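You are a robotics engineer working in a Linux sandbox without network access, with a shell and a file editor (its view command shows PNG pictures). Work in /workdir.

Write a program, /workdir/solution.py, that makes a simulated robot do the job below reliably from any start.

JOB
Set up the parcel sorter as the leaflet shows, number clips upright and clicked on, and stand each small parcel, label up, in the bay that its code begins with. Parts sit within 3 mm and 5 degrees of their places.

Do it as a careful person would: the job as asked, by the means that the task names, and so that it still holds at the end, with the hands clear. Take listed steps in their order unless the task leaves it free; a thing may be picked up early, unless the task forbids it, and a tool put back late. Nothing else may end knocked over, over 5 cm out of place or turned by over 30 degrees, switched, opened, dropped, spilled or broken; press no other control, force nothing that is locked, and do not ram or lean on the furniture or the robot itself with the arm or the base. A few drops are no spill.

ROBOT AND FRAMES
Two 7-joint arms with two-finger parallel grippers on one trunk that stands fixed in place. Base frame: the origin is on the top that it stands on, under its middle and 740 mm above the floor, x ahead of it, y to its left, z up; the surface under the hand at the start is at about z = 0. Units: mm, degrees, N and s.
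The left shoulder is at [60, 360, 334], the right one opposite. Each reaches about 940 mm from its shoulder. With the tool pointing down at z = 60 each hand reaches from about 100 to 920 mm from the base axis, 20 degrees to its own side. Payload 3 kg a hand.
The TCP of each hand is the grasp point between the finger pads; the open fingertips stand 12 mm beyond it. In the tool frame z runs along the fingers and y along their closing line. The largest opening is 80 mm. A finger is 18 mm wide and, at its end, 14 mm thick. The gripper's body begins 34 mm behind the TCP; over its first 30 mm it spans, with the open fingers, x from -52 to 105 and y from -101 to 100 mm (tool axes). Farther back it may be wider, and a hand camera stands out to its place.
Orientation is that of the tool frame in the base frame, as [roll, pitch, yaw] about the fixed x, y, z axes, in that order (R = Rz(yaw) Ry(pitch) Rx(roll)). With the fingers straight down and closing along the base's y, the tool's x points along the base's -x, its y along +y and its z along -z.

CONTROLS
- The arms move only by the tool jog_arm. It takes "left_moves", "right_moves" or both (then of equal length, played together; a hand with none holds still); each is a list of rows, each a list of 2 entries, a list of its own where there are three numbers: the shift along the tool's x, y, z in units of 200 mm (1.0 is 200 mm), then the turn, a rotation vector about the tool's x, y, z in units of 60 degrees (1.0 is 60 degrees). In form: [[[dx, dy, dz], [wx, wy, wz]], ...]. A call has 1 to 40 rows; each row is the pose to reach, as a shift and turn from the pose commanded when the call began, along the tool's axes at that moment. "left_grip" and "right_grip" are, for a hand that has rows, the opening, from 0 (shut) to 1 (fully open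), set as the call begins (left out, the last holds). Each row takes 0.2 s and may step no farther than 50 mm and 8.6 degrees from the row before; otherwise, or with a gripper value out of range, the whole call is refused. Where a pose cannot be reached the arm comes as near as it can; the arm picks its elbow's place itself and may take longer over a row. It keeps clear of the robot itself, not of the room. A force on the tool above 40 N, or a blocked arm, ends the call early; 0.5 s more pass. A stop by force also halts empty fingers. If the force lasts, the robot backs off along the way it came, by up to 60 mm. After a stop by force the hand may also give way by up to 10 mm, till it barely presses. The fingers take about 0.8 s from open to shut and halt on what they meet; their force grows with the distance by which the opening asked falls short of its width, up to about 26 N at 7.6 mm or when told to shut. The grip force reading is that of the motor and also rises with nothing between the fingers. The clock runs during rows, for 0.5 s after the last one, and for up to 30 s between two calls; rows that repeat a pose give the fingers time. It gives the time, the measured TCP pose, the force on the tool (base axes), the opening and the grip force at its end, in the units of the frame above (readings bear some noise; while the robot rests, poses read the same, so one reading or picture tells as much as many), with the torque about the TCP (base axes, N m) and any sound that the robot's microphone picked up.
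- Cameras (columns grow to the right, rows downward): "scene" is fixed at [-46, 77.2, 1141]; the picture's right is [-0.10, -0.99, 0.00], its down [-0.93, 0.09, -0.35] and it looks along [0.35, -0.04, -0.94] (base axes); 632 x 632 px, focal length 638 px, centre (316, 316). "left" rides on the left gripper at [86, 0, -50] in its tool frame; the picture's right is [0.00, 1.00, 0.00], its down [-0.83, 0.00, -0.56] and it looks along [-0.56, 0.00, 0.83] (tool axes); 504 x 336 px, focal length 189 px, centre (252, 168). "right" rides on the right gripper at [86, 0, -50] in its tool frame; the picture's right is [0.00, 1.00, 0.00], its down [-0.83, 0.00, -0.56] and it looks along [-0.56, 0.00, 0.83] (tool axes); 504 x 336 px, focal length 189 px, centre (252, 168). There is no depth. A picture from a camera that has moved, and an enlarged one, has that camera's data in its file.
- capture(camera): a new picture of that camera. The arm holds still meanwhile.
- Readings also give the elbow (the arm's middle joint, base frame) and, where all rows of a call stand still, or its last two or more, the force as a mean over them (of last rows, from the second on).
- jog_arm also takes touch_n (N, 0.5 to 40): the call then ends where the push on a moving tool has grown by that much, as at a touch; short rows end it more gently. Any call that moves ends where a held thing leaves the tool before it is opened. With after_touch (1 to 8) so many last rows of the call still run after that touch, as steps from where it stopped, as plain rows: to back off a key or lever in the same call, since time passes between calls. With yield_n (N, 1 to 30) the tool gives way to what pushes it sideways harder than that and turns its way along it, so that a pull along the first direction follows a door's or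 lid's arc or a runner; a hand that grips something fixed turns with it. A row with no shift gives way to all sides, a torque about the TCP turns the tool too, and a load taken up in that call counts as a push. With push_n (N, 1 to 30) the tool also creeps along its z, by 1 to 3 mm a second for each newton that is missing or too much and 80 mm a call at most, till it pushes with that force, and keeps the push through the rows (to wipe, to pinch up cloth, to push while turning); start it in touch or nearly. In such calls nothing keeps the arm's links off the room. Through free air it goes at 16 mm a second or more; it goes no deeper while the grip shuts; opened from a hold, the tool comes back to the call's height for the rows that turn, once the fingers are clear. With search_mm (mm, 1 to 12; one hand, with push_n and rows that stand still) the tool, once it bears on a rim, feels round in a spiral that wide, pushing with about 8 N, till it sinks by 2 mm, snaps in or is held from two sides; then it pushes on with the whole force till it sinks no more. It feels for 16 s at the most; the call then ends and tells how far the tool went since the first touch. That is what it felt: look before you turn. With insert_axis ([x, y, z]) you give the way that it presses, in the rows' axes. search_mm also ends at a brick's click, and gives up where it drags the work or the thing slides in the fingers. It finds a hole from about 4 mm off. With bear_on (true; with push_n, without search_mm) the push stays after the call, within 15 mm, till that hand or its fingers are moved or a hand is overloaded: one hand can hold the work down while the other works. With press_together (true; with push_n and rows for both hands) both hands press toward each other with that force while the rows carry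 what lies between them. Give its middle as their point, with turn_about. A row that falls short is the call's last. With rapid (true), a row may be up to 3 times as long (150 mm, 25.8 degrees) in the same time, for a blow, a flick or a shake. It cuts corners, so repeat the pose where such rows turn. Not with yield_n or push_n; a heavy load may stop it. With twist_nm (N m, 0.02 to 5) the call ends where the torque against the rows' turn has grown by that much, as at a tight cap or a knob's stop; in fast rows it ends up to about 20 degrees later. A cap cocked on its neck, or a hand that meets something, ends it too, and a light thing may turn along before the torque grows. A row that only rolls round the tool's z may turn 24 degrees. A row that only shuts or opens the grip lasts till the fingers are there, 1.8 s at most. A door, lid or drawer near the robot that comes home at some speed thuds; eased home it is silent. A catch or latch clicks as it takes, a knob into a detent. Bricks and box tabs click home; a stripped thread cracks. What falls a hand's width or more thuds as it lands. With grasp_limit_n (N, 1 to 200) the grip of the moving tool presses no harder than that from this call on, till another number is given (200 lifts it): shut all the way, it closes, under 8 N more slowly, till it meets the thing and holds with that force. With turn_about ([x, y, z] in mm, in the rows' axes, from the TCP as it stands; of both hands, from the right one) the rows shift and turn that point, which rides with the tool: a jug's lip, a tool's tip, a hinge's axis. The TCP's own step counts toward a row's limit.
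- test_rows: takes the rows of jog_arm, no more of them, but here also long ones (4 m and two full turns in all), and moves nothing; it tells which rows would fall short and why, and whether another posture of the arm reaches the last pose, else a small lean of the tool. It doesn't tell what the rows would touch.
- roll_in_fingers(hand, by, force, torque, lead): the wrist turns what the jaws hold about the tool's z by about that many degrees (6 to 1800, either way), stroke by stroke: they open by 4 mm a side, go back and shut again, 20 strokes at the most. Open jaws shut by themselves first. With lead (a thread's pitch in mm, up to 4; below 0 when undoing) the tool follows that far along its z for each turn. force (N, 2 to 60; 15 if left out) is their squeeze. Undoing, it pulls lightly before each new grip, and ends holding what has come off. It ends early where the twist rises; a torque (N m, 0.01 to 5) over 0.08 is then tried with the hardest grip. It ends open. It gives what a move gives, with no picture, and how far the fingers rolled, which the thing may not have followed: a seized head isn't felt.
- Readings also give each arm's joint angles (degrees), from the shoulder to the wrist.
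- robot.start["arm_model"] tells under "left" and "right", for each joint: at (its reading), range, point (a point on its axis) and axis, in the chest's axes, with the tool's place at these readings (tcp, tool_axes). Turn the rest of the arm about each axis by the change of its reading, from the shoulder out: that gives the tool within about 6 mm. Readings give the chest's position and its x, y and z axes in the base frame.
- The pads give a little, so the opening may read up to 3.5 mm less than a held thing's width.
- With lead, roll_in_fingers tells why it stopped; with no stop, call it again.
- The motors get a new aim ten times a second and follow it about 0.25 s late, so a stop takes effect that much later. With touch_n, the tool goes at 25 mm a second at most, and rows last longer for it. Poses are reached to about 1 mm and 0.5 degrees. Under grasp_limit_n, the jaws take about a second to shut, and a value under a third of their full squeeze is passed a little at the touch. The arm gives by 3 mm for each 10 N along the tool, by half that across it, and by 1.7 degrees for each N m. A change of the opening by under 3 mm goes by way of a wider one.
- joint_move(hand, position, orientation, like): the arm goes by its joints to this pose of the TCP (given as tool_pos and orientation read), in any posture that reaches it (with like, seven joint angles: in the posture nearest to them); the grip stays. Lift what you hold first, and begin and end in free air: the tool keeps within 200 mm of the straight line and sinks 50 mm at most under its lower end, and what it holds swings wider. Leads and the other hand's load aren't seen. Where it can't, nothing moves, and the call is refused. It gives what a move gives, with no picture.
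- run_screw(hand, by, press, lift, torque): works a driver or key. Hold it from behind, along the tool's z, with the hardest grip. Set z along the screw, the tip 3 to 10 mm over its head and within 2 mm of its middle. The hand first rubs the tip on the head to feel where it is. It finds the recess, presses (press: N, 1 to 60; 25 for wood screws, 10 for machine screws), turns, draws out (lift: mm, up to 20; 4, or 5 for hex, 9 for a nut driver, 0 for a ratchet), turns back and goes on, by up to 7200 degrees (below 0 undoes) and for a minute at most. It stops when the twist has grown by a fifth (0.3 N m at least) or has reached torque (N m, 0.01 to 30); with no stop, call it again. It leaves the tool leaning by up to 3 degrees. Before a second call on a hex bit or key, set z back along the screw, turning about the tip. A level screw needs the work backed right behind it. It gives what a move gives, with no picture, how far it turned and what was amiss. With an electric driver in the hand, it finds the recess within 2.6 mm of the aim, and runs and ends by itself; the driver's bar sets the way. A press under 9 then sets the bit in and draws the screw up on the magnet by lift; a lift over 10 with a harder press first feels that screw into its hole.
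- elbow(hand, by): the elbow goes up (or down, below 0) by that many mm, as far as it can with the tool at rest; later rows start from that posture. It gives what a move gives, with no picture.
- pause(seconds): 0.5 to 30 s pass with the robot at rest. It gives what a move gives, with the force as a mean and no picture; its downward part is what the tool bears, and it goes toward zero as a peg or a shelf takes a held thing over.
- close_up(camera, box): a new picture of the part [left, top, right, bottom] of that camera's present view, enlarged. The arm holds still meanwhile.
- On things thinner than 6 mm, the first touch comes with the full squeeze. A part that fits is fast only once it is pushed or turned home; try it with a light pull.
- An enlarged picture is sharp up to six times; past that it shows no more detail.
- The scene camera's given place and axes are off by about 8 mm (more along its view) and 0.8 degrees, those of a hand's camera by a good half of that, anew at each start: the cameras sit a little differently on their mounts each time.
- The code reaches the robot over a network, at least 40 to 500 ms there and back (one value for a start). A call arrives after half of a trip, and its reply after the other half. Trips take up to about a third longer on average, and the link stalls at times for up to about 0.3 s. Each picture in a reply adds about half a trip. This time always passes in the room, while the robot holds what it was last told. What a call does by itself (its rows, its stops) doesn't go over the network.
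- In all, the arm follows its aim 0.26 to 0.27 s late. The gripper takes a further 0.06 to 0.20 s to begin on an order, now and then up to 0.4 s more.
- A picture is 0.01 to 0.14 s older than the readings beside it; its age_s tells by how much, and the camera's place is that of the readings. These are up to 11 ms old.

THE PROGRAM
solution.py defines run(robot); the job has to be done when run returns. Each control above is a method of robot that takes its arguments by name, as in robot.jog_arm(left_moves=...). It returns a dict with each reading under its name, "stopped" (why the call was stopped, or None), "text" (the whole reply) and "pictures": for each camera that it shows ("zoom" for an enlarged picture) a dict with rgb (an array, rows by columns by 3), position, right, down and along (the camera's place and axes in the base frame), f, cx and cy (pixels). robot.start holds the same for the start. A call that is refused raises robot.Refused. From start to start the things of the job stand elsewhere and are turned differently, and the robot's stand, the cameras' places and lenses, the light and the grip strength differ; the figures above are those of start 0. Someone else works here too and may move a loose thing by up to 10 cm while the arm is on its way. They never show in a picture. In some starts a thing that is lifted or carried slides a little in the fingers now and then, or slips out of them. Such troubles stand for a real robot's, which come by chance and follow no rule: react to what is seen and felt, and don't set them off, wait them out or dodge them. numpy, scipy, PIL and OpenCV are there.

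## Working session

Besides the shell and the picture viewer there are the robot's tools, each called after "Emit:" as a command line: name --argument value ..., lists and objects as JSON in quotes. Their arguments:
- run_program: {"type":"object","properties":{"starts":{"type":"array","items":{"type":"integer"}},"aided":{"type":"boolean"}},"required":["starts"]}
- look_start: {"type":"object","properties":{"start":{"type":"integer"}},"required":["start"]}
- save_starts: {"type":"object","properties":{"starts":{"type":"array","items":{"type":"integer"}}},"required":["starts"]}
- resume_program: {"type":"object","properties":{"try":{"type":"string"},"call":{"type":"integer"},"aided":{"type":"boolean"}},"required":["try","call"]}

Start 0 reads:
t: 0.0
left_tool_pos: [500.6, 448.0, 258.1]
left_orientation: [-180.0, 0.0, 180.0]
left_ft_force: [0.2, -0.5, -0.1]
left_moment: [0.01, -0.02, 0.03]
left_width: 80.3
left_grip_force: 0.1
left_joint angles: [-11.4, -11.0, 0.1, 142.9, 0.0, 48.1, -11.3]
left_elbow: [80.6, 364.7, 660.2]
right_tool_pos: [578.1, -6.2, 356.8]
right_orientation: [180.0, 0.0, 180.0]
right_ft_force: [0.0, -0.8, 0.7]
right_moment: [0.03, -0.02, 0.02]
right_width: 80.0
right_grip_force: 0.1
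right_joint angles: [29.1, 13.0, 5.8, 97.9, -1.4, 69.2, 35.2]
right_elbow: [187.8, -278.3, 620.9]
chest position: [-0.1, -0.0, 334.1]
chest axes: [[1.0, 0.0004, 0.0], [-0.0004, 1.0, 0.0], [0.0, 0.0, 1.0]]
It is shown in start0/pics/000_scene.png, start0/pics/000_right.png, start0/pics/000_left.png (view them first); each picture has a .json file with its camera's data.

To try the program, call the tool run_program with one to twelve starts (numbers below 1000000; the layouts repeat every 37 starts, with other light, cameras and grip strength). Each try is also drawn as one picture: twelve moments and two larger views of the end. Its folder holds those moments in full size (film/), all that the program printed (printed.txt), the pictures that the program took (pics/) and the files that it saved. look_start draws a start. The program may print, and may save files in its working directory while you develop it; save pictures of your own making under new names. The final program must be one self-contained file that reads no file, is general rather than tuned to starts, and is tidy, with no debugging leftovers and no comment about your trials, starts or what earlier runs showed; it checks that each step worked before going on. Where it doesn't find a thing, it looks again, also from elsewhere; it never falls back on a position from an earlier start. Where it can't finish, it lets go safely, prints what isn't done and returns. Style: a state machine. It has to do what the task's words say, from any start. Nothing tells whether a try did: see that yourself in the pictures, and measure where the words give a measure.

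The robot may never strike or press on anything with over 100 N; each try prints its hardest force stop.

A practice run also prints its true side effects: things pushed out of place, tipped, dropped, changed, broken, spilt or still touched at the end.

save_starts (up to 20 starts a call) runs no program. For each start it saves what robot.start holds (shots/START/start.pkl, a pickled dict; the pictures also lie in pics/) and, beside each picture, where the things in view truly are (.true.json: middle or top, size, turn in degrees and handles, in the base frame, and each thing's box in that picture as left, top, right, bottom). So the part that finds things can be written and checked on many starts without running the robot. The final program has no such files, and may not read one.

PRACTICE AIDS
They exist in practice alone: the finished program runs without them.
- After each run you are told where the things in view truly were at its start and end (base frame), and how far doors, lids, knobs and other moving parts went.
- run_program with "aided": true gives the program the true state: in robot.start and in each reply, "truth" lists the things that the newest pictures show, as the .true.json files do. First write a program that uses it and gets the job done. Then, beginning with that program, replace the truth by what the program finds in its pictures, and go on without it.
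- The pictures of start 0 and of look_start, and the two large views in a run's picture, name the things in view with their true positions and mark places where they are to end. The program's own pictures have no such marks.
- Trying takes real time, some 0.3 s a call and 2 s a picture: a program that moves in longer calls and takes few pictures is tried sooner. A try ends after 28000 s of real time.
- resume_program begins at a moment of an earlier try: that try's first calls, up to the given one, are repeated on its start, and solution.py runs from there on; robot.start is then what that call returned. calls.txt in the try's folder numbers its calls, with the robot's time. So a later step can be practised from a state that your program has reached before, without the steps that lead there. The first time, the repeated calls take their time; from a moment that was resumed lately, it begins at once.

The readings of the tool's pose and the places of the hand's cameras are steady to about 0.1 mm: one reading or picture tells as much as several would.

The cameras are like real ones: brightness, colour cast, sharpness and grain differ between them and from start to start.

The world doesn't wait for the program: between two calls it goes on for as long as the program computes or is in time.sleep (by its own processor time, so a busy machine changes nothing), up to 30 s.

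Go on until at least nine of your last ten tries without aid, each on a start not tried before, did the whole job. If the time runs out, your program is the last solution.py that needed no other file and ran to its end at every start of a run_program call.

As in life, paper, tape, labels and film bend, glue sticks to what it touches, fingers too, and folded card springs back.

```bash
cd /workdir; ls -laR . | head -50; cat start0/pics/*.json; nproc; free -g; python3 -c "import cv2, scipy, numpy; print(cv2.__version__, scipy.__version__, numpy.__version__)"; python3 --version; pip list 2>/dev/null
```

```text
.:
total 16
drwxr-xr-x  4 agent agent 4096 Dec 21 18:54 .
drwxr-xr-x 22 root  root  4096 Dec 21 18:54 ..
drwxr-xr-x  2 agent agent 4096 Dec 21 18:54 pics
drwxr-xr-x  3 agent agent 4096 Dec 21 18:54 start0

./pics:
total 8
drwxr-xr-x 2 agent agent 4096 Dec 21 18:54 .
drwxr-xr-x 4 agent agent 4096 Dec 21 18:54 ..

./start0:
total 12
drwxr-xr-x 3 agent agent 4096 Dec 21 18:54 .
drwxr-xr-x 4 agent agent 4096 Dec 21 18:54 ..
drwxr-xr-x 2 agent agent 4096 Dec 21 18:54 pics

./start0/pics:
total 952
drwxr-xr-x 2 agent agent   4096 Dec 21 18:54 .
drwxr-xr-x 3 agent agent   4096 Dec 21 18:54 ..
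-rw-r--r-- 1 agent agent    192 Jan  1  1970 000_left.json
-rw-r--r-- 1 agent agent 226050 Jan  1  1970 000_left.png
-rw-r--r-- 1 agent agent    190 Jan  1  1970 000_right.json
-rw-r--r-- 1 agent agent 205483 Jan  1  1970 000_right.png
-rw-r--r-- 1 agent agent    195 Jan  1  1970 000_scene.json
-rw-r--r-- 1 agent agent 514669 Jan  1  1970 000_scene.png
{"position": [414.5, 448.4, 308.5], "right": [-0.0021, 1.0, -0.0002], "down": [0.8272, 0.0018, 0.5619], "along": [0.5619, 0.001, -0.8272], "f": 189.1, "cx": 252.0, "cy": 168.0, "age_s": 0.093}{"position": [491.9, -6.3, 406.7], "right": [-0.002, 1.0, -0.0001], "down": [0.8272, 0.0018, 0.5619], "along": [0.5619, 0.001, -0.8272], "f": 189.1, "cx": 252.0, "cy": 168.0, "age_s": 0.098}{"position": [-46.0, 77.2, 1141.0], "right": [-0.1006, -0.9949, 0.0], "down": [-0.9327, 0.0943, -0.3481], "along": [0.3464, -0.035, -0.9375], "f": 637.5, "cx": 316.0, "cy": 316.0, "age_s": 0.078}2
               total        used        free      shared  buff/cache   available
Mem:               3           0           3           0           0           3
Swap:              0           0           0
4.12.0 1.16.1 2.3.5
Python 3.13.15
```

View /workdir/start0/pics/000_scene.png

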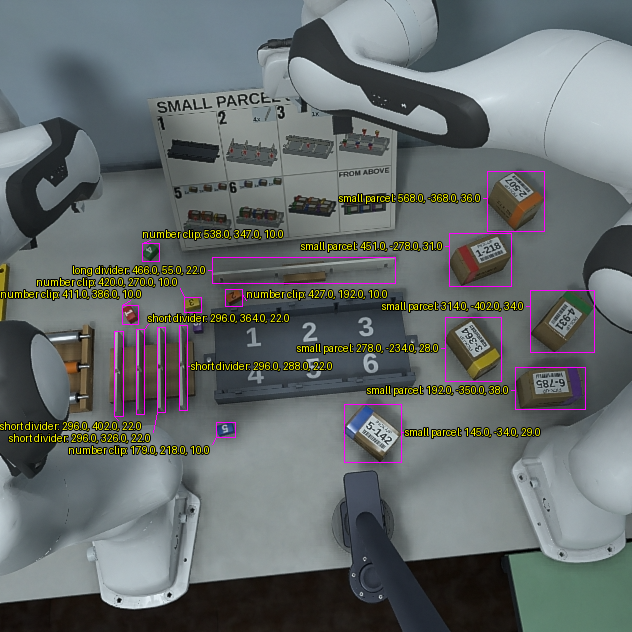

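View /workdir/start0/pics/000_right.png

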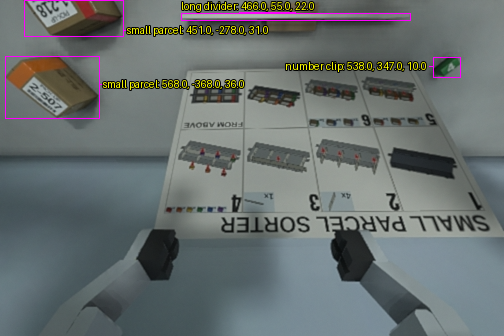

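View /workdir/start0/pics/000_left.png

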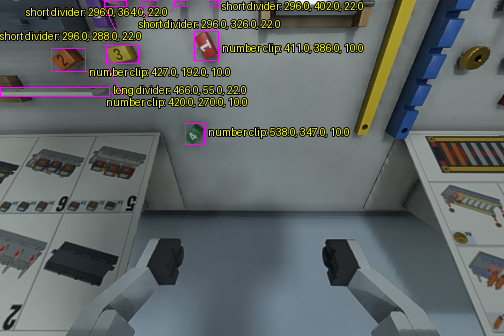

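Emit:
save_starts --starts '[0,1,2,3,4,5,6,7,8,9,10,11,12,13,14,15,16,17,18,19]'

```text
shots/0: start.pkl, pics/000_scene.true.json, pics/000_right.true.json, pics/000_left.true.json
shots/1: start.pkl, pics/000_scene.true.json, pics/000_right.true.json, pics/000_left.true.json
shots/2: start.pkl, pics/000_scene.true.json, pics/000_right.true.json, pics/000_left.true.json
shots/3: start.pkl, pics/000_scene.true.json, pics/000_right.true.json, pics/000_left.true.json
shots/4: start.pkl, pics/000_scene.true.json, pics/000_right.true.json, pics/000_left.true.json
shots/5: start.pkl, pics/000_scene.true.json, pics/000_right.true.json, pics/000_left.true.json
shots/6: start.pkl, pics/000_scene.true.json, pics/000_right.true.json, pics/000_left.true.json
shots/7: start.pkl, pics/000_scene.true.json, pics/000_right.true.json, pics/000_left.true.json
shots/8: start.pkl, pics/000_scene.true.json, pics/000_right.true.json, pics/000_left.true.json
shots/9: start.pkl, pics/000_scene.true.json, pics/000_right.true.json, pics/000_left.true.json
shots/10: start.pkl, pics/000_scene.true.json, pics/000_right.true.json, pics/000_left.true.json
shots/11: start.pkl, pics/000_scene.true.json, pics/000_right.true.json, pics/000_left.true.json
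shots/12: start.pkl, pics/000_scene.true.json, pics/000_right.true.json, pics/000_left.true.json
shots/13: start.pkl, pics/000_scene.true.json, pics/000_right.true.json, pics/000_left.true.json
shots/14: start.pkl, pics/000_scene.true.json, pics/000_right.true.json, pics/000_left.true.json
shots/15: start.pkl, pics/000_scene.true.json, pics/000_right.true.json, pics/000_left.true.json
shots/16: start.pkl, pics/000_scene.true.json, pics/000_right.true.json, pics/000_left.true.json
shots/17: start.pkl, pics/000_scene.true.json, pics/000_right.true.json, pics/000_left.true.json
shots/18: start.pkl, pics/000_scene.true.json, pics/000_right.true.json, pics/000_left.true.json
shots/19: start.pkl, pics/000_scene.true.json, pics/000_right.true.json, pics/000_left.true.json
```

```bash
cd /workdir; ls -R shots/0; for c in scene right left; do cat shots/0/pics/000_$c.true.json; echo; done; python3 -c "
import pickle
d=pickle.load(open('shots/0/start.pkl','rb'))
for k,v in d.items():
    if k!='pictures': print(k, ':', v)
print({k:{a:(b if a!='rgb' else b.shape) for a,b in v.items()} for k,v in d['pictures'].items()})
"
```

```text
shots/0:
pics
start.pkl

shots/0/pics:
000_left.json
000_left.png
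000_left.true.json
000_right.json
000_right.png
000_right.true.json
000_scene.json
000_scene.png
000_scene.true.json
{"time_s": 0.0, "things": [{"name": "short divider", "centre": [296.0, 402.0, 22.0], "size": [148.0, 5.0, 36.0], "yaw": 0.0, "tilt": 0, "foot_top_z": [4.0, 40.0], "box": [114, 331, 123, 416]}, {"name": "short divider", "centre": [296.0, 364.0, 22.0], "size": [148.0, 5.0, 36.0], "yaw": 0.0, "tilt": 0, "foot_top_z": [4.0, 40.0], "box": [136, 329, 144, 414]}, {"name": "short divider", "centre": [296.0, 326.0, 22.0], "size": [148.0, 5.0, 36.0], "yaw": 0.0, "tilt": 0, "foot_top_z": [4.0, 40.0], "box": [157, 327, 165, 412]}, {"name": "short divider", "centre": [296.0, 288.0, 22.0], "size": [148.0, 5.0, 36.0], "yaw": 0.0, "tilt": 0, "foot_top_z": [4.0, 40.0], "box": [179, 325, 187, 410]}, {"name": "long divider", "centre": [466.0, 55.0, 22.0], "size": [344.0, 5.0, 36.0], "yaw": -90.0, "tilt": 0, "foot_top_z": [4.0, 40.0], "box": [212, 257, 395, 283]}, {"name": "small parcel", "centre": [451.0, -278.0, 31.0], "size": [89.0, 53.0, 62.0], "yaw": -73.0, "tilt": 0, "foot_top_z": [0.0, 62.0], "box": [449, 233, 511, 286]}, {"name": "small parcel", "centre": [568.0, -368.0, 36.0], "size": [83.0, 49.0, 72.0], "yaw": 31.0, "tilt": 0, "foot_top_z": [0.0, 72.0], "box": [487, 171, 544, 231]}, {"name": "small parcel", "centre": [278.0, -234.0, 28.0], "size": [91.0, 48.0, 55.0], "yaw": 27.0, "tilt": 0, "foot_top_z": [0.0, 55.0], "box": [445, 317, 501, 381]}, {"name": "small parcel", "centre": [314.0, -402.0, 34.0], "size": [85.0, 54.0, 68.0], "yaw": 133.0, "tilt": 0, "foot_top_z": [0.0, 68.0], "box": [530, 290, 594, 352]}, {"name": "small parcel", "centre": [145.0, -34.0, 29.0], "size": [81.0, 51.0, 58.0], "yaw": -136.0, "tilt": 0, "foot_top_z": [0.0, 58.0], "box": [344, 404, 401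, 462]}, {"name": "small parcel", "centre": [192.0, -350.0, 38.0], "size": [88.0, 50.0, 76.0], "yaw": 88.0, "tilt": 0, "foot_top_z": [0.0, 76.0], "box": [515, 367, 585, 409]}, {"name": "number clip", "centre": [411.0, 386.0, 10.0], "size": [28.0, 17.0, 20.0], "yaw": -155.0, "tilt": 0, "foot_top_z": [0.0, 20.0], "box": [122, 305, 138, 324]}, {"name": "number clip", "centre": [427.0, 192.0, 10.0], "size": [28.0, 17.0, 20.0], "yaw": 115.0, "tilt": 0, "foot_top_z": [0.0, 20.0], "box": [225, 289, 242, 306]}, {"name": "number clip", "centre": [420.0, 270.0, 10.0], "size": [28.0, 17.0, 20.0], "yaw": 99.0, "tilt": 0, "foot_top_z": [0.0, 20.0], "box": [184, 297, 201, 312]}, {"name": "number clip", "centre": [538.0, 347.0, 10.0], "size": [28.0, 17.0, 20.0], "yaw": 138.0, "tilt": 0, "foot_top_z": [0.0, 20.0], "box": [142, 243, 159, 261]}, {"name": "number clip", "centre": [179.0, 218.0, 10.0], "size": [28.0, 17.0, 20.0], "yaw": 99.0, "tilt": 0, "foot_top_z": [0.0, 20.0], "box": [216, 422, 235, 437]}]}
{"time_s": 0.0, "things": [{"name": "short divider", "centre": [296.0, 402.0, 22.0], "size": [148.0, 5.0, 36.0], "yaw": 0.0, "tilt": 0, "foot_top_z": [4.0, 40.0]}, {"name": "short divider", "centre": [296.0, 364.0, 22.0], "size": [148.0, 5.0, 36.0], "yaw": 0.0, "tilt": 0, "foot_top_z": [4.0, 40.0]}, {"name": "short divider", "centre": [296.0, 326.0, 22.0], "size": [148.0, 5.0, 36.0], "yaw": 0.0, "tilt": 0, "foot_top_z": [4.0, 40.0]}, {"name": "short divider", "centre": [296.0, 288.0, 22.0], "size": [148.0, 5.0, 36.0], "yaw": 0.0, "tilt": 0, "foot_top_z": [4.0, 40.0]}, {"name": "long divider", "centre": [466.0, 55.0, 22.0], "size": [344.0, 5.0, 36.0], "yaw": -90.0, "tilt": 0, "foot_top_z": [4.0, 40.0], "box": [181, 13, 410, 20]}, {"name": "small parcel", "centre": [451.0, -278.0, 31.0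], "size": [89.0, 53.0, 62.0], "yaw": -73.0, "tilt": 0, "foot_top_z": [0.0, 62.0], "box": [24, 0, 123, 36]}, {"name": "small parcel", "centre": [568.0, -368.0, 36.0], "size": [83.0, 49.0, 72.0], "yaw": 31.0, "tilt": 0, "foot_top_z": [0.0, 72.0], "box": [5, 56, 99, 118]}, {"name": "small parcel", "centre": [278.0, -234.0, 28.0], "size": [91.0, 48.0, 55.0], "yaw": 27.0, "tilt": 0, "foot_top_z": [0.0, 55.0]}, {"name": "small parcel", "centre": [314.0, -402.0, 34.0], "size": [85.0, 54.0, 68.0], "yaw": 133.0, "tilt": 0, "foot_top_z": [0.0, 68.0]}, {"name": "small parcel", "centre": [145.0, -34.0, 29.0], "size": [81.0, 51.0, 58.0], "yaw": -136.0, "tilt": 0, "foot_top_z": [0.0, 58.0]}, {"name": "small parcel", "centre": [192.0, -350.0, 38.0], "size": [88.0, 50.0, 76.0], "yaw": 88.0, "tilt": 0, "foot_top_z": [0.0, 76.0]}, {"name": "number clip", "centre": [411.0, 386.0, 10.0], "size": [28.0, 17.0, 20.0], "yaw": -155.0, "tilt": 0, "foot_top_z": [0.0, 20.0]}, {"name": "number clip", "centre": [427.0, 192.0, 10.0], "size": [28.0, 17.0, 20.0], "yaw": 115.0, "tilt": 0, "foot_top_z": [0.0, 20.0]}, {"name": "number clip", "centre": [420.0, 270.0, 10.0], "size": [28.0, 17.0, 20.0], "yaw": 99.0, "tilt": 0, "foot_top_z": [0.0, 20.0]}, {"name": "number clip", "centre": [538.0, 347.0, 10.0], "size": [28.0, 17.0, 20.0], "yaw": 138.0, "tilt": 0, "foot_top_z": [0.0, 20.0], "box": [433, 57, 460, 77]}, {"name": "number clip", "centre": [179.0, 218.0, 10.0], "size": [28.0, 17.0, 20.0], "yaw": 99.0, "tilt": 0, "foot_top_z": [0.0, 20.0]}]}
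{"time_s": 0.0, "things": [{"name": "short divider", "centre": [296.0, 402.0, 22.0], "size": [148.0, 5.0, 36.0], "yaw": 0.0, "tilt": 0, "foot_top_z": [4.0, 40.0], "box": [209, 0, 218, 6]}, {"name": "short divider", "centre": [296.0, 364.0, 22.0], "size": [148.0, 5.0, 36.0], "yaw": 0.0, "tilt": 0, "foot_top_z": [4.0, 40.0], "box": [174, 0, 187, 6]}, {"name": "short divider", "centre": [296.0, 326.0, 22.0], "size": [148.0, 5.0, 36.0], "yaw": 0.0, "tilt": 0, "foot_top_z": [4.0, 40.0], "box": [139, 0, 157, 6]}, {"name": "short divider", "centre": [296.0, 288.0, 22.0], "size": [148.0, 5.0, 36.0], "yaw": 0.0, "tilt": 0, "foot_top_z": [4.0, 40.0], "box": [104, 0, 126, 6]}, {"name": "long divider", "centre": [466.0, 55.0, 22.0], "size": [344.0, 5.0, 36.0], "yaw": -90.0, "tilt": 0, "foot_top_z": [4.0, 40.0], "box": [0, 87, 109, 96]}, {"name": "small parcel", "centre": [451.0, -278.0, 31.0], "size": [89.0, 53.0, 62.0], "yaw": -73.0, "tilt": 0, "foot_top_z": [0.0, 62.0]}, {"name": "small parcel", "centre": [568.0, -368.0, 36.0], "size": [83.0, 49.0, 72.0], "yaw": 31.0, "tilt": 0, "foot_top_z": [0.0, 72.0]}, {"name": "small parcel", "centre": [278.0, -234.0, 28.0], "size": [91.0, 48.0, 55.0], "yaw": 27.0, "tilt": 0, "foot_top_z": [0.0, 55.0]}, {"name": "small parcel", "centre": [314.0, -402.0, 34.0], "size": [85.0, 54.0, 68.0], "yaw": 133.0, "tilt": 0, "foot_top_z": [0.0, 68.0]}, {"name": "small parcel", "centre": [145.0, -34.0, 29.0], "size": [81.0, 51.0, 58.0], "yaw": -136.0, "tilt": 0, "foot_top_z": [0.0, 58.0]}, {"name": "small parcel", "centre": [192.0, -350.0, 38.0], "size": [88.0, 50.0, 76.0], "yaw": 88.0, "tilt": 0, "foot_top_z": [0.0, 76.0]}, {"name": "number clip", "centre": [411.0, 386.0, 10.0], "size": [28.0, 17.0, 20.0], "yaw": -155.0, "tilt": 0, "foot_top_z": [0.0, 20.0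], "box": [194, 31, 218, 60]}, {"name": "number clip", "centre": [427.0, 192.0, 10.0], "size": [28.0, 17.0, 20.0], "yaw": 115.0, "tilt": 0, "foot_top_z": [0.0, 20.0], "box": [51, 48, 85, 71]}, {"name": "number clip", "centre": [420.0, 270.0, 10.0], "size": [28.0, 17.0, 20.0], "yaw": 99.0, "tilt": 0, "foot_top_z": [0.0, 20.0], "box": [106, 45, 138, 63]}, {"name": "number clip", "centre": [538.0, 347.0, 10.0], "size": [28.0, 17.0, 20.0], "yaw": 138.0, "tilt": 0, "foot_top_z": [0.0, 20.0], "box": [185, 123, 204, 144]}, {"name": "number clip", "centre": [179.0, 218.0, 10.0], "size": [28.0, 17.0, 20.0], "yaw": 99.0, "tilt": 0, "foot_top_z": [0.0, 20.0]}]}
stopped : None
text : t: 0.0
left_tool_pos: [500.6, 448.0, 258.1]
left_orientation: [-180.0, 0.0, 180.0]
left_ft_force: [0.2, -0.5, -0.1]
left_moment: [0.01, -0.02, 0.03]
left_width: 80.3
left_grip_force: 0.1
left_joint angles: [-11.4, -11.0, 0.1, 142.9, 0.0, 48.1, -11.3]
left_elbow: [80.6, 364.7, 660.2]
right_tool_pos: [578.1, -6.2, 356.8]
right_orientation: [180.0, 0.0, 180.0]
right_ft_force: [0.0, -0.8, 0.7]
right_moment: [0.03, -0.02, 0.02]
right_width: 80.0
right_grip_force: 0.1
right_joint angles: [29.1, 13.0, 5.8, 97.9, -1.4, 69.2, 35.2]
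right_elbow: [187.8, -278.3, 620.9]
chest position: [-0.1, -0.0, 334.1]
chest axes: [[1.0, 0.0004, 0.0], [-0.0004, 1.0, 0.0], [0.0, 0.0, 1.0]]
t : 0.0
left_tool_pos : [500.6, 448.0, 258.1]
left_orientation : [-180.0, 0.0, 180.0]
left_ft_force : [0.2, -0.5, -0.1]
left_moment : [0.01, -0.02, 0.03]
left_width : 80.3
left_grip_force : 0.1
left_joint angles : [-11.4, -11.0, 0.1, 142.9, 0.0, 48.1, -11.3]
left_elbow : [80.6, 364.7, 660.2]
right_tool_pos : [578.1, -6.2, 356.8]
right_orientation : [180.0, 0.0, 180.0]
right_ft_force : [0.0, -0.8, 0.7]
right_moment : [0.03, -0.02, 0.02]
right_width : 80.0
right_grip_force : 0.1
right_joint angles : [29.1, 13.0, 5.8, 97.9, -1.4, 69.2, 35.2]
right_elbow : [187.8, -278.3, 620.9]
chest position : [-0.1, -0.0, 334.1]
chest axes : [[1.0, 0.0004, 0.0], [-0.0004, 1.0, 0.0], [0.0, 0.0, 1.0]]
arm_model : {'left': {'at': [-11.38, -11.03, 0.12, 142.92, 0.03, 48.11, -11.26], 'range': [[-164.0, 164.0], [-99.0, 99.0], [-164.0, 164.0], [6.0, 174.0], [-164.0, 164.0], [-33.0, 179.0], [-209.0, 119.0]], 'point': [[60.0, 360.0, 0.0], [60.0, 360.0, 0.0], [0.7, 348.1, 310.2], [80.1, 363.9, 326.0], [414.5, 430.5, 131.0], [414.5, 430.5, 131.0], [500.8, 447.8, 24.0]], 'axis': [[0.0, 0.0, -1.0], [-0.1973, 0.9803, 0.0], [0.1876, 0.0378, -0.9815], [-0.1953, 0.9807, 0.0004], [-0.7301, -0.1456, 0.6677], [-0.1956, 0.9807, 0.0], [0.0, 0.0, 1.0]], 'slides': [False, False, False, False, False, False, False], 'tcp': [500.8, 447.8, -76.0], 'tool_axes': [[-1.0, -0.0003, 0.0], [-0.0003, 1.0, 0.0], [0.0, 0.0, -1.0]]}, 'right': {'at': [29.11, 13.0, 5.76, 97.89, -1.39, 69.17, 35.2], 'range': [[-164.0, 164.0], [-99.0, 99.0], [-164.0, 164.0], [6.0, 174.0], [-164.0, 164.0], [-33.0, 179.0], [-209.0, 119.0]], 'point': [[60.0, -360.0, 0.0], [60.0, -360.0, 0.0], [122.1, -325.4, 307.9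], [188.0, -279.3, 289.5], [506.3, -57.0, 230.0], [506.3, -57.0, 230.0], [578.2, -6.2, 123.0]], 'axis': [[0.0, 0.0, 1.0], [-0.4866, 0.8736, 0.0], [0.1966, 0.1095, 0.9744], [-0.5696, 0.8216, 0.0226], [0.7635, 0.5391, -0.3556], [-0.5768, 0.8169, 0.0], [0.0, 0.0, -1.0]], 'slides': [False, False, False, False, False, False, False], 'tcp': [578.2, -6.2, 23.0], 'tool_axes': [[-1.0, -0.0004, 0.0], [-0.0004, 1.0, 0.0], [0.0, 0.0, -1.0]]}}
{'scene': {'position': array([ -46. ,   77.2, 1141. ]), 'right': array([-0.1006, -0.9949,  0.    ]), 'down': array([-0.9327,  0.0943, -0.3481]), 'along': array([ 0.3464, -0.035 , -0.9375]), 'f': 637.5, 'cx': 316.0, 'cy': 316.0, 'age_s': 0.078, 'rgb': (632, 632, 3)}, 'right': {'position': array([491.9,  -6.3, 406.7]), 'right': array([-2.e-03,  1.e+00, -1.e-04]), 'down': array([0.8272, 0.0018, 0.5619]), 'along': array([ 0.5619,  0.001 , -0.8272]), 'f': 189.1, 'cx': 252.0, 'cy': 168.0, 'age_s': 0.098, 'rgb': (336, 504, 3)}, 'left': {'position': array([414.5, 448.4, 308.5]), 'right': array([-2.1e-03,  1.0e+00, -2.0e-04]), 'down': array([0.8272, 0.0018, 0.5619]), 'along': array([ 0.5619,  0.001 , -0.8272]), 'f': 189.1, 'cx': 252.0, 'cy': 168.0, 'age_s': 0.093, 'rgb': (336, 504, 3)}}
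```

Emit:
save_starts --starts '[20,21,22,23,24,25,26,27,28,29,30,31,32,33,34,35,36]'

```text
shots/20: start.pkl, pics/000_scene.true.json, pics/000_right.true.json, pics/000_left.true.json
shots/21: start.pkl, pics/000_scene.true.json, pics/000_right.true.json, pics/000_left.true.json
shots/22: start.pkl, pics/000_scene.true.json, pics/000_right.true.json, pics/000_left.true.json
shots/23: start.pkl, pics/000_scene.true.json, pics/000_right.true.json, pics/000_left.true.json
shots/24: start.pkl, pics/000_scene.true.json, pics/000_right.true.json, pics/000_left.true.json
shots/25: start.pkl, pics/000_scene.true.json, pics/000_right.true.json, pics/000_left.true.json
shots/26: start.pkl, pics/000_scene.true.json, pics/000_right.true.json, pics/000_left.true.json
shots/27: start.pkl, pics/000_scene.true.json, pics/000_right.true.json, pics/000_left.true.json
shots/28: start.pkl, pics/000_scene.true.json, pics/000_right.true.json, pics/000_left.true.json
shots/29: start.pkl, pics/000_scene.true.json, pics/000_right.true.json, pics/000_left.true.json
shots/30: start.pkl, pics/000_scene.true.json, pics/000_right.true.json, pics/000_left.true.json
shots/31: start.pkl, pics/000_scene.true.json, pics/000_right.true.json, pics/000_left.true.json
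shots/32: start.pkl, pics/000_scene.true.json, pics/000_right.true.json, pics/000_left.true.json
shots/33: start.pkl, pics/000_scene.true.json, pics/000_right.true.json, pics/000_left.true.json
shots/34: start.pkl, pics/000_scene.true.json, pics/000_right.true.json, pics/000_left.true.json
shots/35: start.pkl, pics/000_scene.true.json, pics/000_right.true.json, pics/000_left.true.json
shots/36: start.pkl, pics/000_scene.true.json, pics/000_right.true.json, pics/000_left.true.json
```

```bash
cd /workdir; mkdir -p v; cat > mont.py <<'E'
import pickle,sys,numpy as np,cv2
def load(s): return pickle.load(open(f'shots/{s}/start.pkl','rb'))
for k in range(0,37,6):
    ims=[load(s)['pictures']['scene']['rgb'] for s in range(k,min(k+6,37))]
    while len(ims)<6: ims.append(np.zeros_like(ims[0]))
    ims=[cv2.putText(np.ascontiguousarray(cv2.resize(i,(632,632))),str(k+j),(5,25),0,0.9,(255,255,0),2) for j,i in enumerate(ims)]
    m=np.vstack([np.hstack(ims[:3]),np.hstack(ims[3:])])
    cv2.imwrite(f'v/m{k}.png',m[...,::-1])
E
python3 mont.py
```

```text
(no output)
```

View /workdir/v/m0.png

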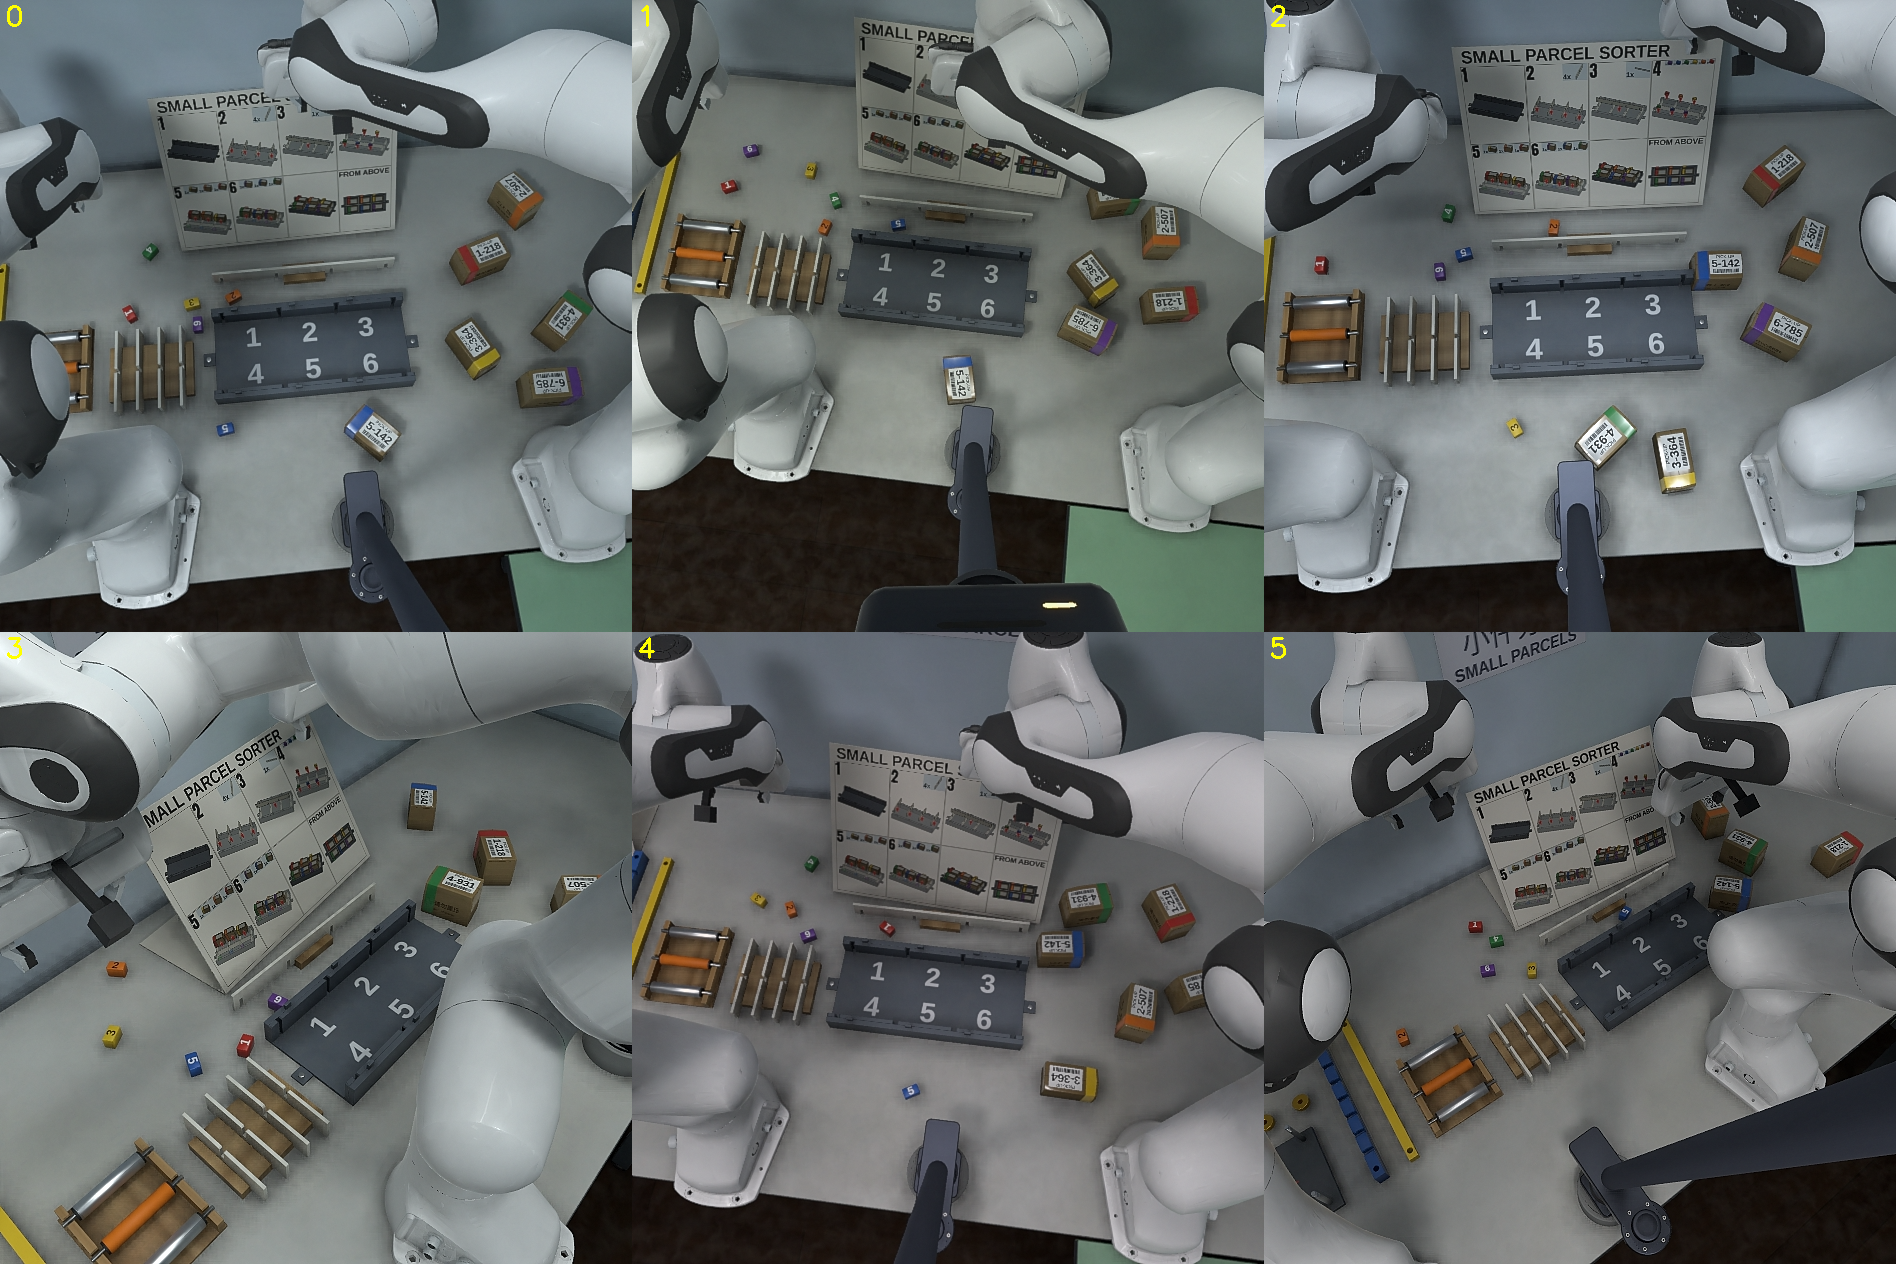

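View /workdir/v/m6.png

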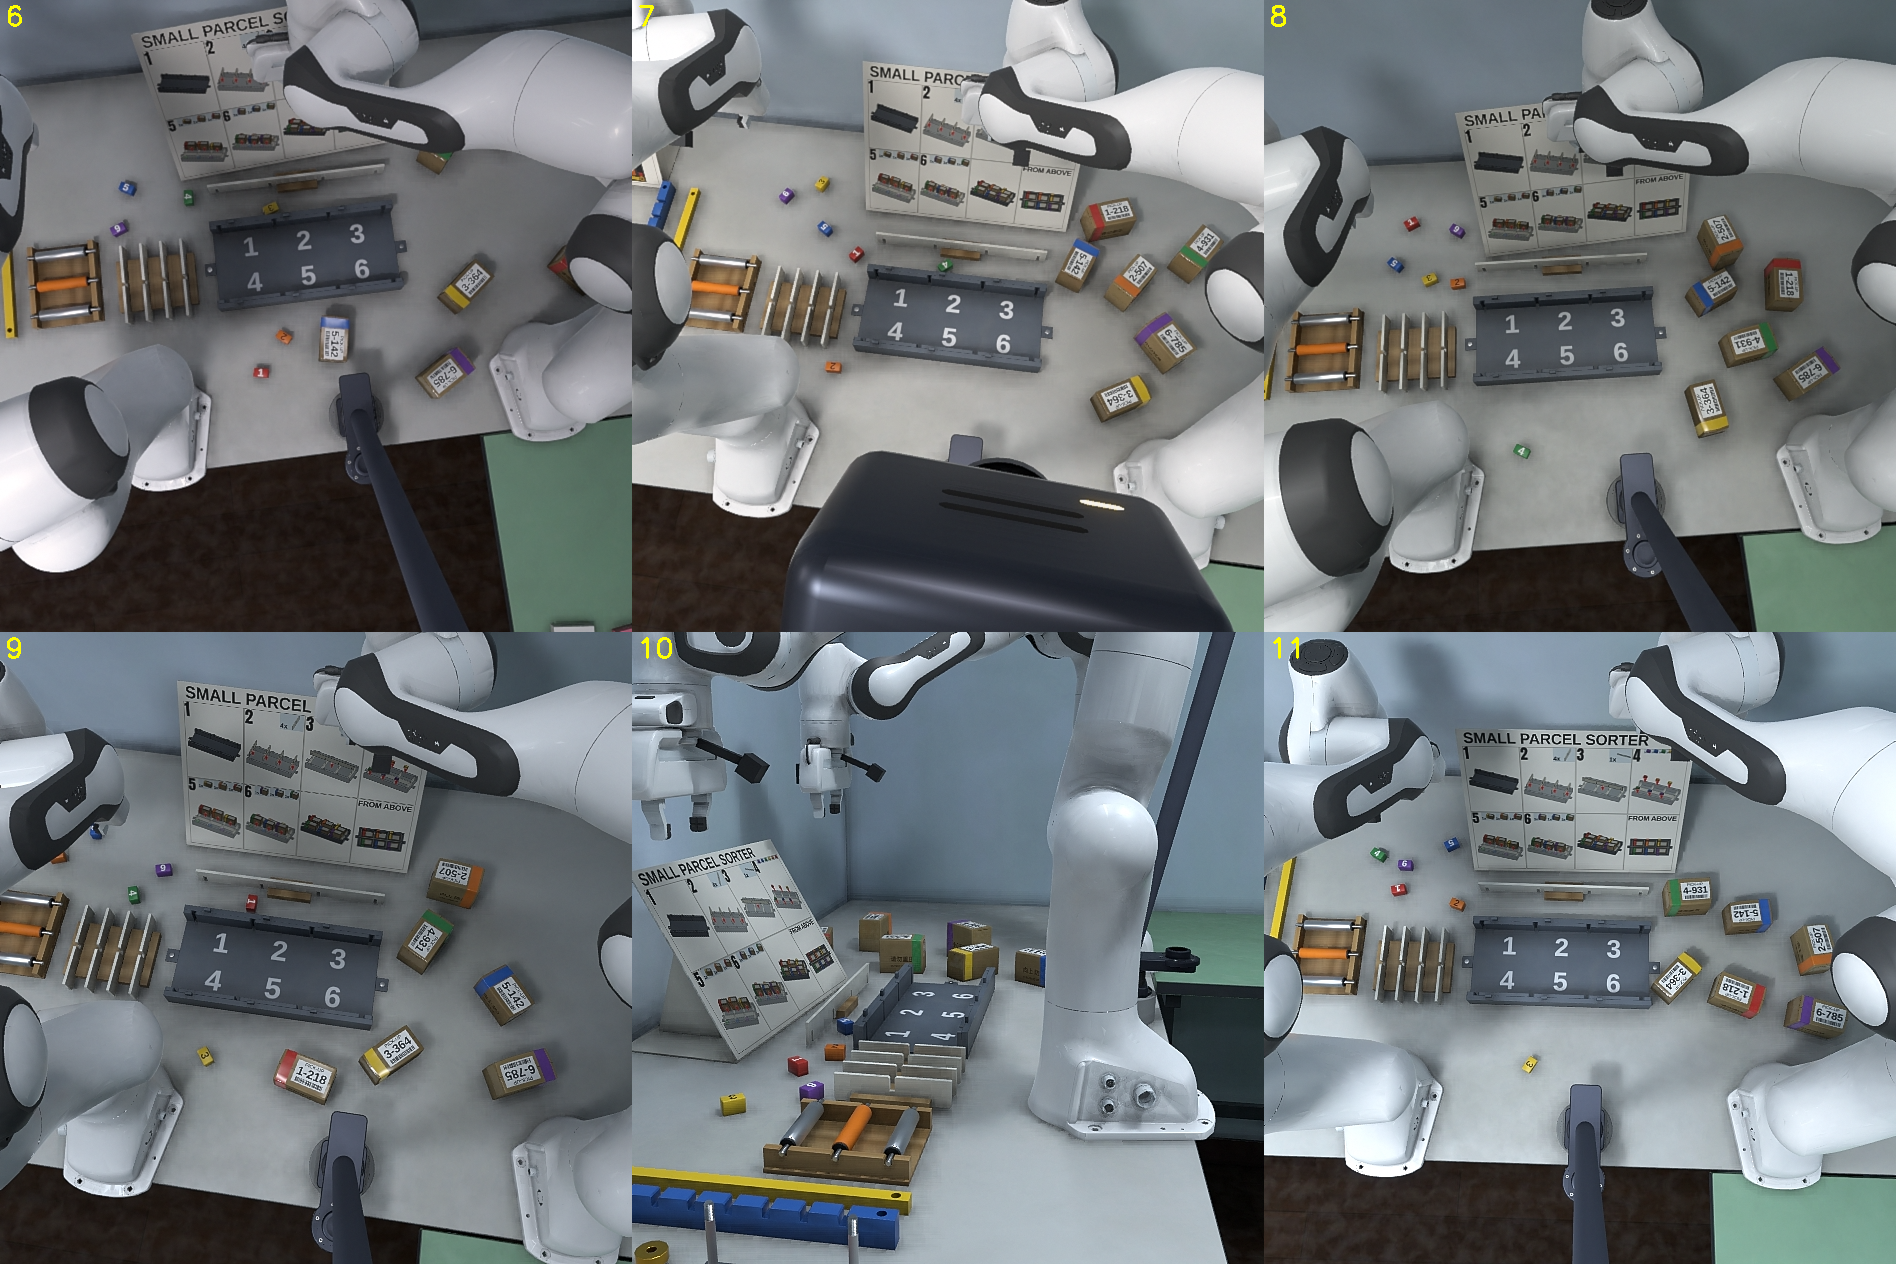

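```bash
cd /workdir; cat > mont2.py <<'E'
import pickle,sys,numpy as np,cv2,json
def load(s): return pickle.load(open(f'shots/{s}/start.pkl','rb'))
ims=[load(s)['pictures']['scene']['rgb'] for s in range(12,37)]
ims=[cv2.putText(np.ascontiguousarray(cv2.resize(i,(380,380),interpolation=cv2.INTER_AREA)),str(12+j),(5,25),0,0.9,(255,255,0),2) for j,i in enumerate(ims)]
m=np.vstack([np.hstack(ims[k:k+5]) for k in range(0,25,5)])
cv2.imwrite(f'v/mall.png',m[...,::-1])
for s in range(37):
    d=load(s)
    th={}
    for c in ['scene','left','right']:
        for t in json.load(open(f'shots/{s}/pics/000_{c}.true.json'))['things']:
            th[(t['name'],tuple(t['centre']))]=t
    p=d['pictures']['scene']
    sd=[(t['centre'][:2],t['yaw']) for t in th.values() if t['name']=='short divider']
    ld=[(t['centre'],t['yaw']) for t in th.values() if t['name']=='long divider']
    print(s,np.round(p['position']),round(p['f']),p['rgb'].shape[0],round(d['pictures']['left']['f']),round(d['pictures']['right']['f']),sd[:1],sd[-1:],ld,len(th), d['left_tool_pos'],d['right_tool_pos'], set(t['name'] for t in th.values())-{'short divider','long divider','number clip','small parcel'})
E
python3 mont2.py
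```

```text
0 [ -46.   77. 1141.] 638 632 189 189 [([296.0, 402.0], 0.0)] [([296.0, 288.0], 0.0)] [([466.0, 55.0, 22.0], -90.0)] 16 [500.6, 448.0, 258.1] [578.1, -6.2, 356.8] set()
1 [ -49.   22. 1171.] 622 632 189 189 [([296.0, 452.0], 0.0)] [([296.0, 338.0], 0.0)] [([466.0, 105.0, 22.0], -90.0)] 16 [441.0, 507.1, 366.1] [484.6, 21.7, 364.1] set()
2 [ -35.   10. 1100.] 656 632 189 189 [([296.0, 302.0], 0.0)] [([296.0, 188.0], 0.0)] [([466.0, -45.0, 22.0], -90.0)] 16 [491.8, 252.2, 291.9] [642.3, -246.2, 304.3] set()
3 [-43. 702. 801.] 657 632 189 189 [([296.0, 502.0], 0.0)] [([296.0, 388.0], 0.0)] [([466.0, 155.0, 22.0], -90.0)] 16 [423.7, 534.6, 362.2] [577.3, -4.9, 310.2] {'steel roller', 'sorter leaflet'}
4 [ -69.  -18. 1069.] 600 632 189 189 [([296.0, 402.0], 0.0)] [([296.0, 288.0], 0.0)] [([466.0, 55.0, 22.0], -90.0)] 16 [534.9, 406.5, 261.0] [556.0, -66.2, 313.6] set()
5 [-139.  140.  959.] 558 632 189 189 [([296.0, 2.0], 0.0)] [([296.0, -112.0], 0.0)] [([466.0, -345.0, 22.0], -90.0)] 16 [574.2, -50.0, 360.0] [361.6, -454.3, 309.4] {'sorter leaflet'}
6 [  45.   80. 1176.] 612 632 189 189 [([296.0, 402.0], 0.0)] [([296.0, 288.0], 0.0)] [([466.0, 55.0, 22.0], -90.0)] 16 [443.5, 504.7, 327.1] [531.0, 3.8, 276.4] set()
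7 [-109.    7. 1112.] 602 632 189 189 [([296.0, 402.0], 0.0)] [([296.0, 288.0], 0.0)] [([466.0, 55.0, 22.0], -90.0)] 16 [487.9, 461.6, 322.8] [544.6, -30.2, 283.3] set()
8 [ -12.  101. 1061.] 556 632 189 189 [([296.0, 452.0], 0.0)] [([296.0, 338.0], 0.0)] [([466.0, 105.0, 22.0], -90.0)] 16 [426.8, 470.0, 300.5] [571.1, 15.1, 258.9] set()
9 [ -46.   42. 1071.] 633 632 189 189 [([296.0, 502.0], 0.0)] [([296.0, 388.0], 0.0)] [([466.0, 155.0, 22.0], -90.0)] 16 [404.8, 463.3, 264.6] [580.8, 26.2, 309.7] set()
10 [  79. 1312.  435.] 822 632 189 189 [([296.0, 402.0], 0.0)] [([296.0, 288.0], 0.0)] [([466.0, 55.0, 22.0], -90.0)] 16 [543.0, 417.7, 343.9] [543.8, -144.9, 320.9] set()
11 [  19.   14. 1122.] 573 632 189 189 [([296.0, 402.0], 0.0)] [([296.0, 288.0], 0.0)] [([466.0, 55.0, 22.0], -90.0)] 16 [545.5, 344.1, 264.5] [605.6, -113.9, 357.4] set()
12 [-1.000e+00 -5.600e+01  1.165e+03] 650 632 189 189 [([296.0, 452.0], 0.0)] [([296.0, 338.0], 0.0)] [([466.0, 105.0, 22.0], -90.0)] 16 [466.4, 483.5, 340.5] [578.8, 27.8, 287.0] set()
13 [ -98. -722.  862.] 644 632 189 189 [([296.0, 202.0], 0.0)] [([296.0, 88.0], 0.0)] [([466.0, -145.0, 22.0], -90.0)] 16 [551.3, 90.0, 290.2] [407.4, -357.1, 363.3] {'sorter leaflet'}
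14 [  55.   61. 1119.] 554 632 189 189 [([296.0, 452.0], 0.0)] [([296.0, 338.0], 0.0)] [([466.0, 105.0, 22.0], -90.0)] 16 [446.4, 500.3, 366.0] [694.3, -360.0, 240.8] set()
15 [   4. -111. 1087.] 678 632 189 189 [([296.0, 302.0], 0.0)] [([296.0, 188.0], 0.0)] [([466.0, -45.0, 22.0], -90.0)] 16 [488.4, 212.7, 291.5] [522.2, -172.8, 302.2] set()
16 [-94.  -1. 882.] 248 632 189 189 [([296.0, 352.0], 0.0)] [([296.0, 238.0], 0.0)] [([466.0, 5.0, 22.0], -90.0)] 16 [458.0, 349.6, 348.9] [652.2, -120.0, 330.1] set()
17 [-110.   11. 1453.] 868 632 189 189 [([296.0, 502.0], 0.0)] [([296.0, 388.0], 0.0)] [([466.0, 155.0, 22.0], -90.0)] 16 [405.1, 570.1, 365.8] [538.0, 36.2, 264.4] set()
18 [  96. -103. 1123.] 616 632 189 189 [([296.0, 102.0], 0.0)] [([296.0, -12.0], 0.0)] [([466.0, -245.0, 22.0], -90.0)] 16 [557.1, -56.0, 303.5] [384.3, -553.2, 353.7] set()
19 [  29.   44. 1085.] 596 632 189 189 [([296.0, 402.0], 0.0)] [([296.0, 288.0], 0.0)] [([466.0, 55.0, 22.0], -90.0)] 16 [463.5, 364.0, 334.4] [694.5, -360.0, 240.7] set()
20 [ -84. -321. 1456.] 759 632 189 189 [([296.0, 102.0], 0.0)] [([296.0, -12.0], 0.0)] [([466.0, -245.0, 22.0], -90.0)] 16 [552.3, -91.5, 320.9] [369.2, -530.7, 327.9] set()
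21 [-165. -943. 1481.] 765 632 189 189 [([296.0, -98.0], 0.0)] [([296.0, -212.0], 0.0)] [([466.0, -445.0, 22.0], -90.0)] 16 [557.2, -53.1, 357.4] [457.4, -491.9, 302.2] set()
22 [ -25.  -90. 1109.] 692 632 189 189 [([246.0, 152.0], 0.0)] [([246.0, 38.0], 0.0)] [([416.0, -195.0, 22.0], -90.0)] 16 [539.2, -12.8, 297.6] [432.1, -380.3, 352.9] set()
23 [  30.   17. 1148.] 694 632 189 189 [([296.0, 402.0], 0.0)] [([296.0, 288.0], 0.0)] [([466.0, 55.0, 22.0], -90.0)] 16 [357.4, 410.1, 285.0] [553.0, -48.8, 314.5] set()
24 [  59.  -21. 1186.] 610 632 189 189 [([296.0, 302.0], 0.0)] [([296.0, 188.0], 0.0)] [([466.0, -45.0, 22.0], -90.0)] 16 [603.0, 252.7, 328.2] [608.1, -200.8, 287.1] set()
25 [ -69. -291. 1402.] 788 632 189 189 [([296.0, 2.0], 0.0)] [([296.0, -112.0], 0.0)] [([466.0, -345.0, 22.0], -90.0)] 16 [484.8, -9.0, 319.3] [358.5, -548.9, 332.8] set()
26 [-164.   75. 1178.] 701 632 189 189 [([246.0, 402.0], 0.0)] [([246.0, 288.0], 0.0)] [([416.0, 55.0, 22.0], -90.0)] 16 [358.1, 483.3, 303.3] [484.5, -27.4, 314.6] set()
27 [  23.  164. 1106.] 630 632 189 189 [([296.0, 302.0], 0.0)] [([296.0, 188.0], 0.0)] [([466.0, -45.0, 22.0], -90.0)] 16 [520.3, 153.5, 337.0] [588.0, -292.2, 301.7] set()
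28 [  55.  -57. 1086.] 667 632 189 189 [([296.0, 202.0], 0.0)] [([296.0, 88.0], 0.0)] [([466.0, -145.0, 22.0], -90.0)] 16 [501.6, 156.4, 320.0] [586.6, -295.9, 316.3] set()
29 [  26.  155. 1101.] 637 632 189 189 [([296.0, 402.0], 0.0)] [([296.0, 288.0], 0.0)] [([466.0, 55.0, 22.0], -90.0)] 16 [529.9, 374.8, 331.3] [576.1, -72.5, 355.2] set()
30 [-131.   29. 1466.] 838 632 189 189 [([246.0, 402.0], 0.0)] [([246.0, 288.0], 0.0)] [([416.0, 55.0, 22.0], -90.0)] 16 [429.3, 541.9, 366.1] [573.1, -360.0, 240.6] set()
31 [ -71.    7. 1139.] 591 632 189 189 [([296.0, 302.0], 0.0)] [([296.0, 188.0], 0.0)] [([466.0, -45.0, 22.0], -90.0)] 16 [550.8, 369.4, 310.6] [495.7, -146.1, 334.3] set()
32 [  78. -197. 1116.] 583 632 189 189 [([296.0, 2.0], 0.0)] [([296.0, -112.0], 0.0)] [([466.0, -345.0, 22.0], -90.0)] 16 [563.7, -35.8, 303.6] [192.8, -758.5, 346.3] set()
33 [  -21. -1265.   698.] 675 632 189 189 [([296.0, -98.0], 0.0)] [([296.0, -212.0], 0.0)] [([466.0, -445.0, 22.0], -90.0)] 16 [484.1, -31.0, 298.9] [68.8, -779.7, 280.2] set()
34 [ -34.   26. 1164.] 724 632 189 189 [([296.0, 502.0], 0.0)] [([296.0, 388.0], 0.0)] [([466.0, 155.0, 22.0], -90.0)] 16 [279.1, 430.8, 363.1] [550.2, 104.0, 350.4] set()
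35 [-463.  712. 1242.] 868 632 189 189 [([296.0, -98.0], 0.0)] [([296.0, -212.0], 0.0)] [([466.0, -445.0, 22.0], -90.0)] 16 [556.7, -60.0, 262.7] [68.9, -779.6, 303.8] set()
36 [ -61.  -36. 1131.] 657 632 189 189 [([296.0, 502.0], 0.0)] [([296.0, 388.0], 0.0)] [([466.0, 155.0, 22.0], -90.0)] 16 [471.9, 476.8, 351.1] [527.0, 40.8, 342.7] set()
```

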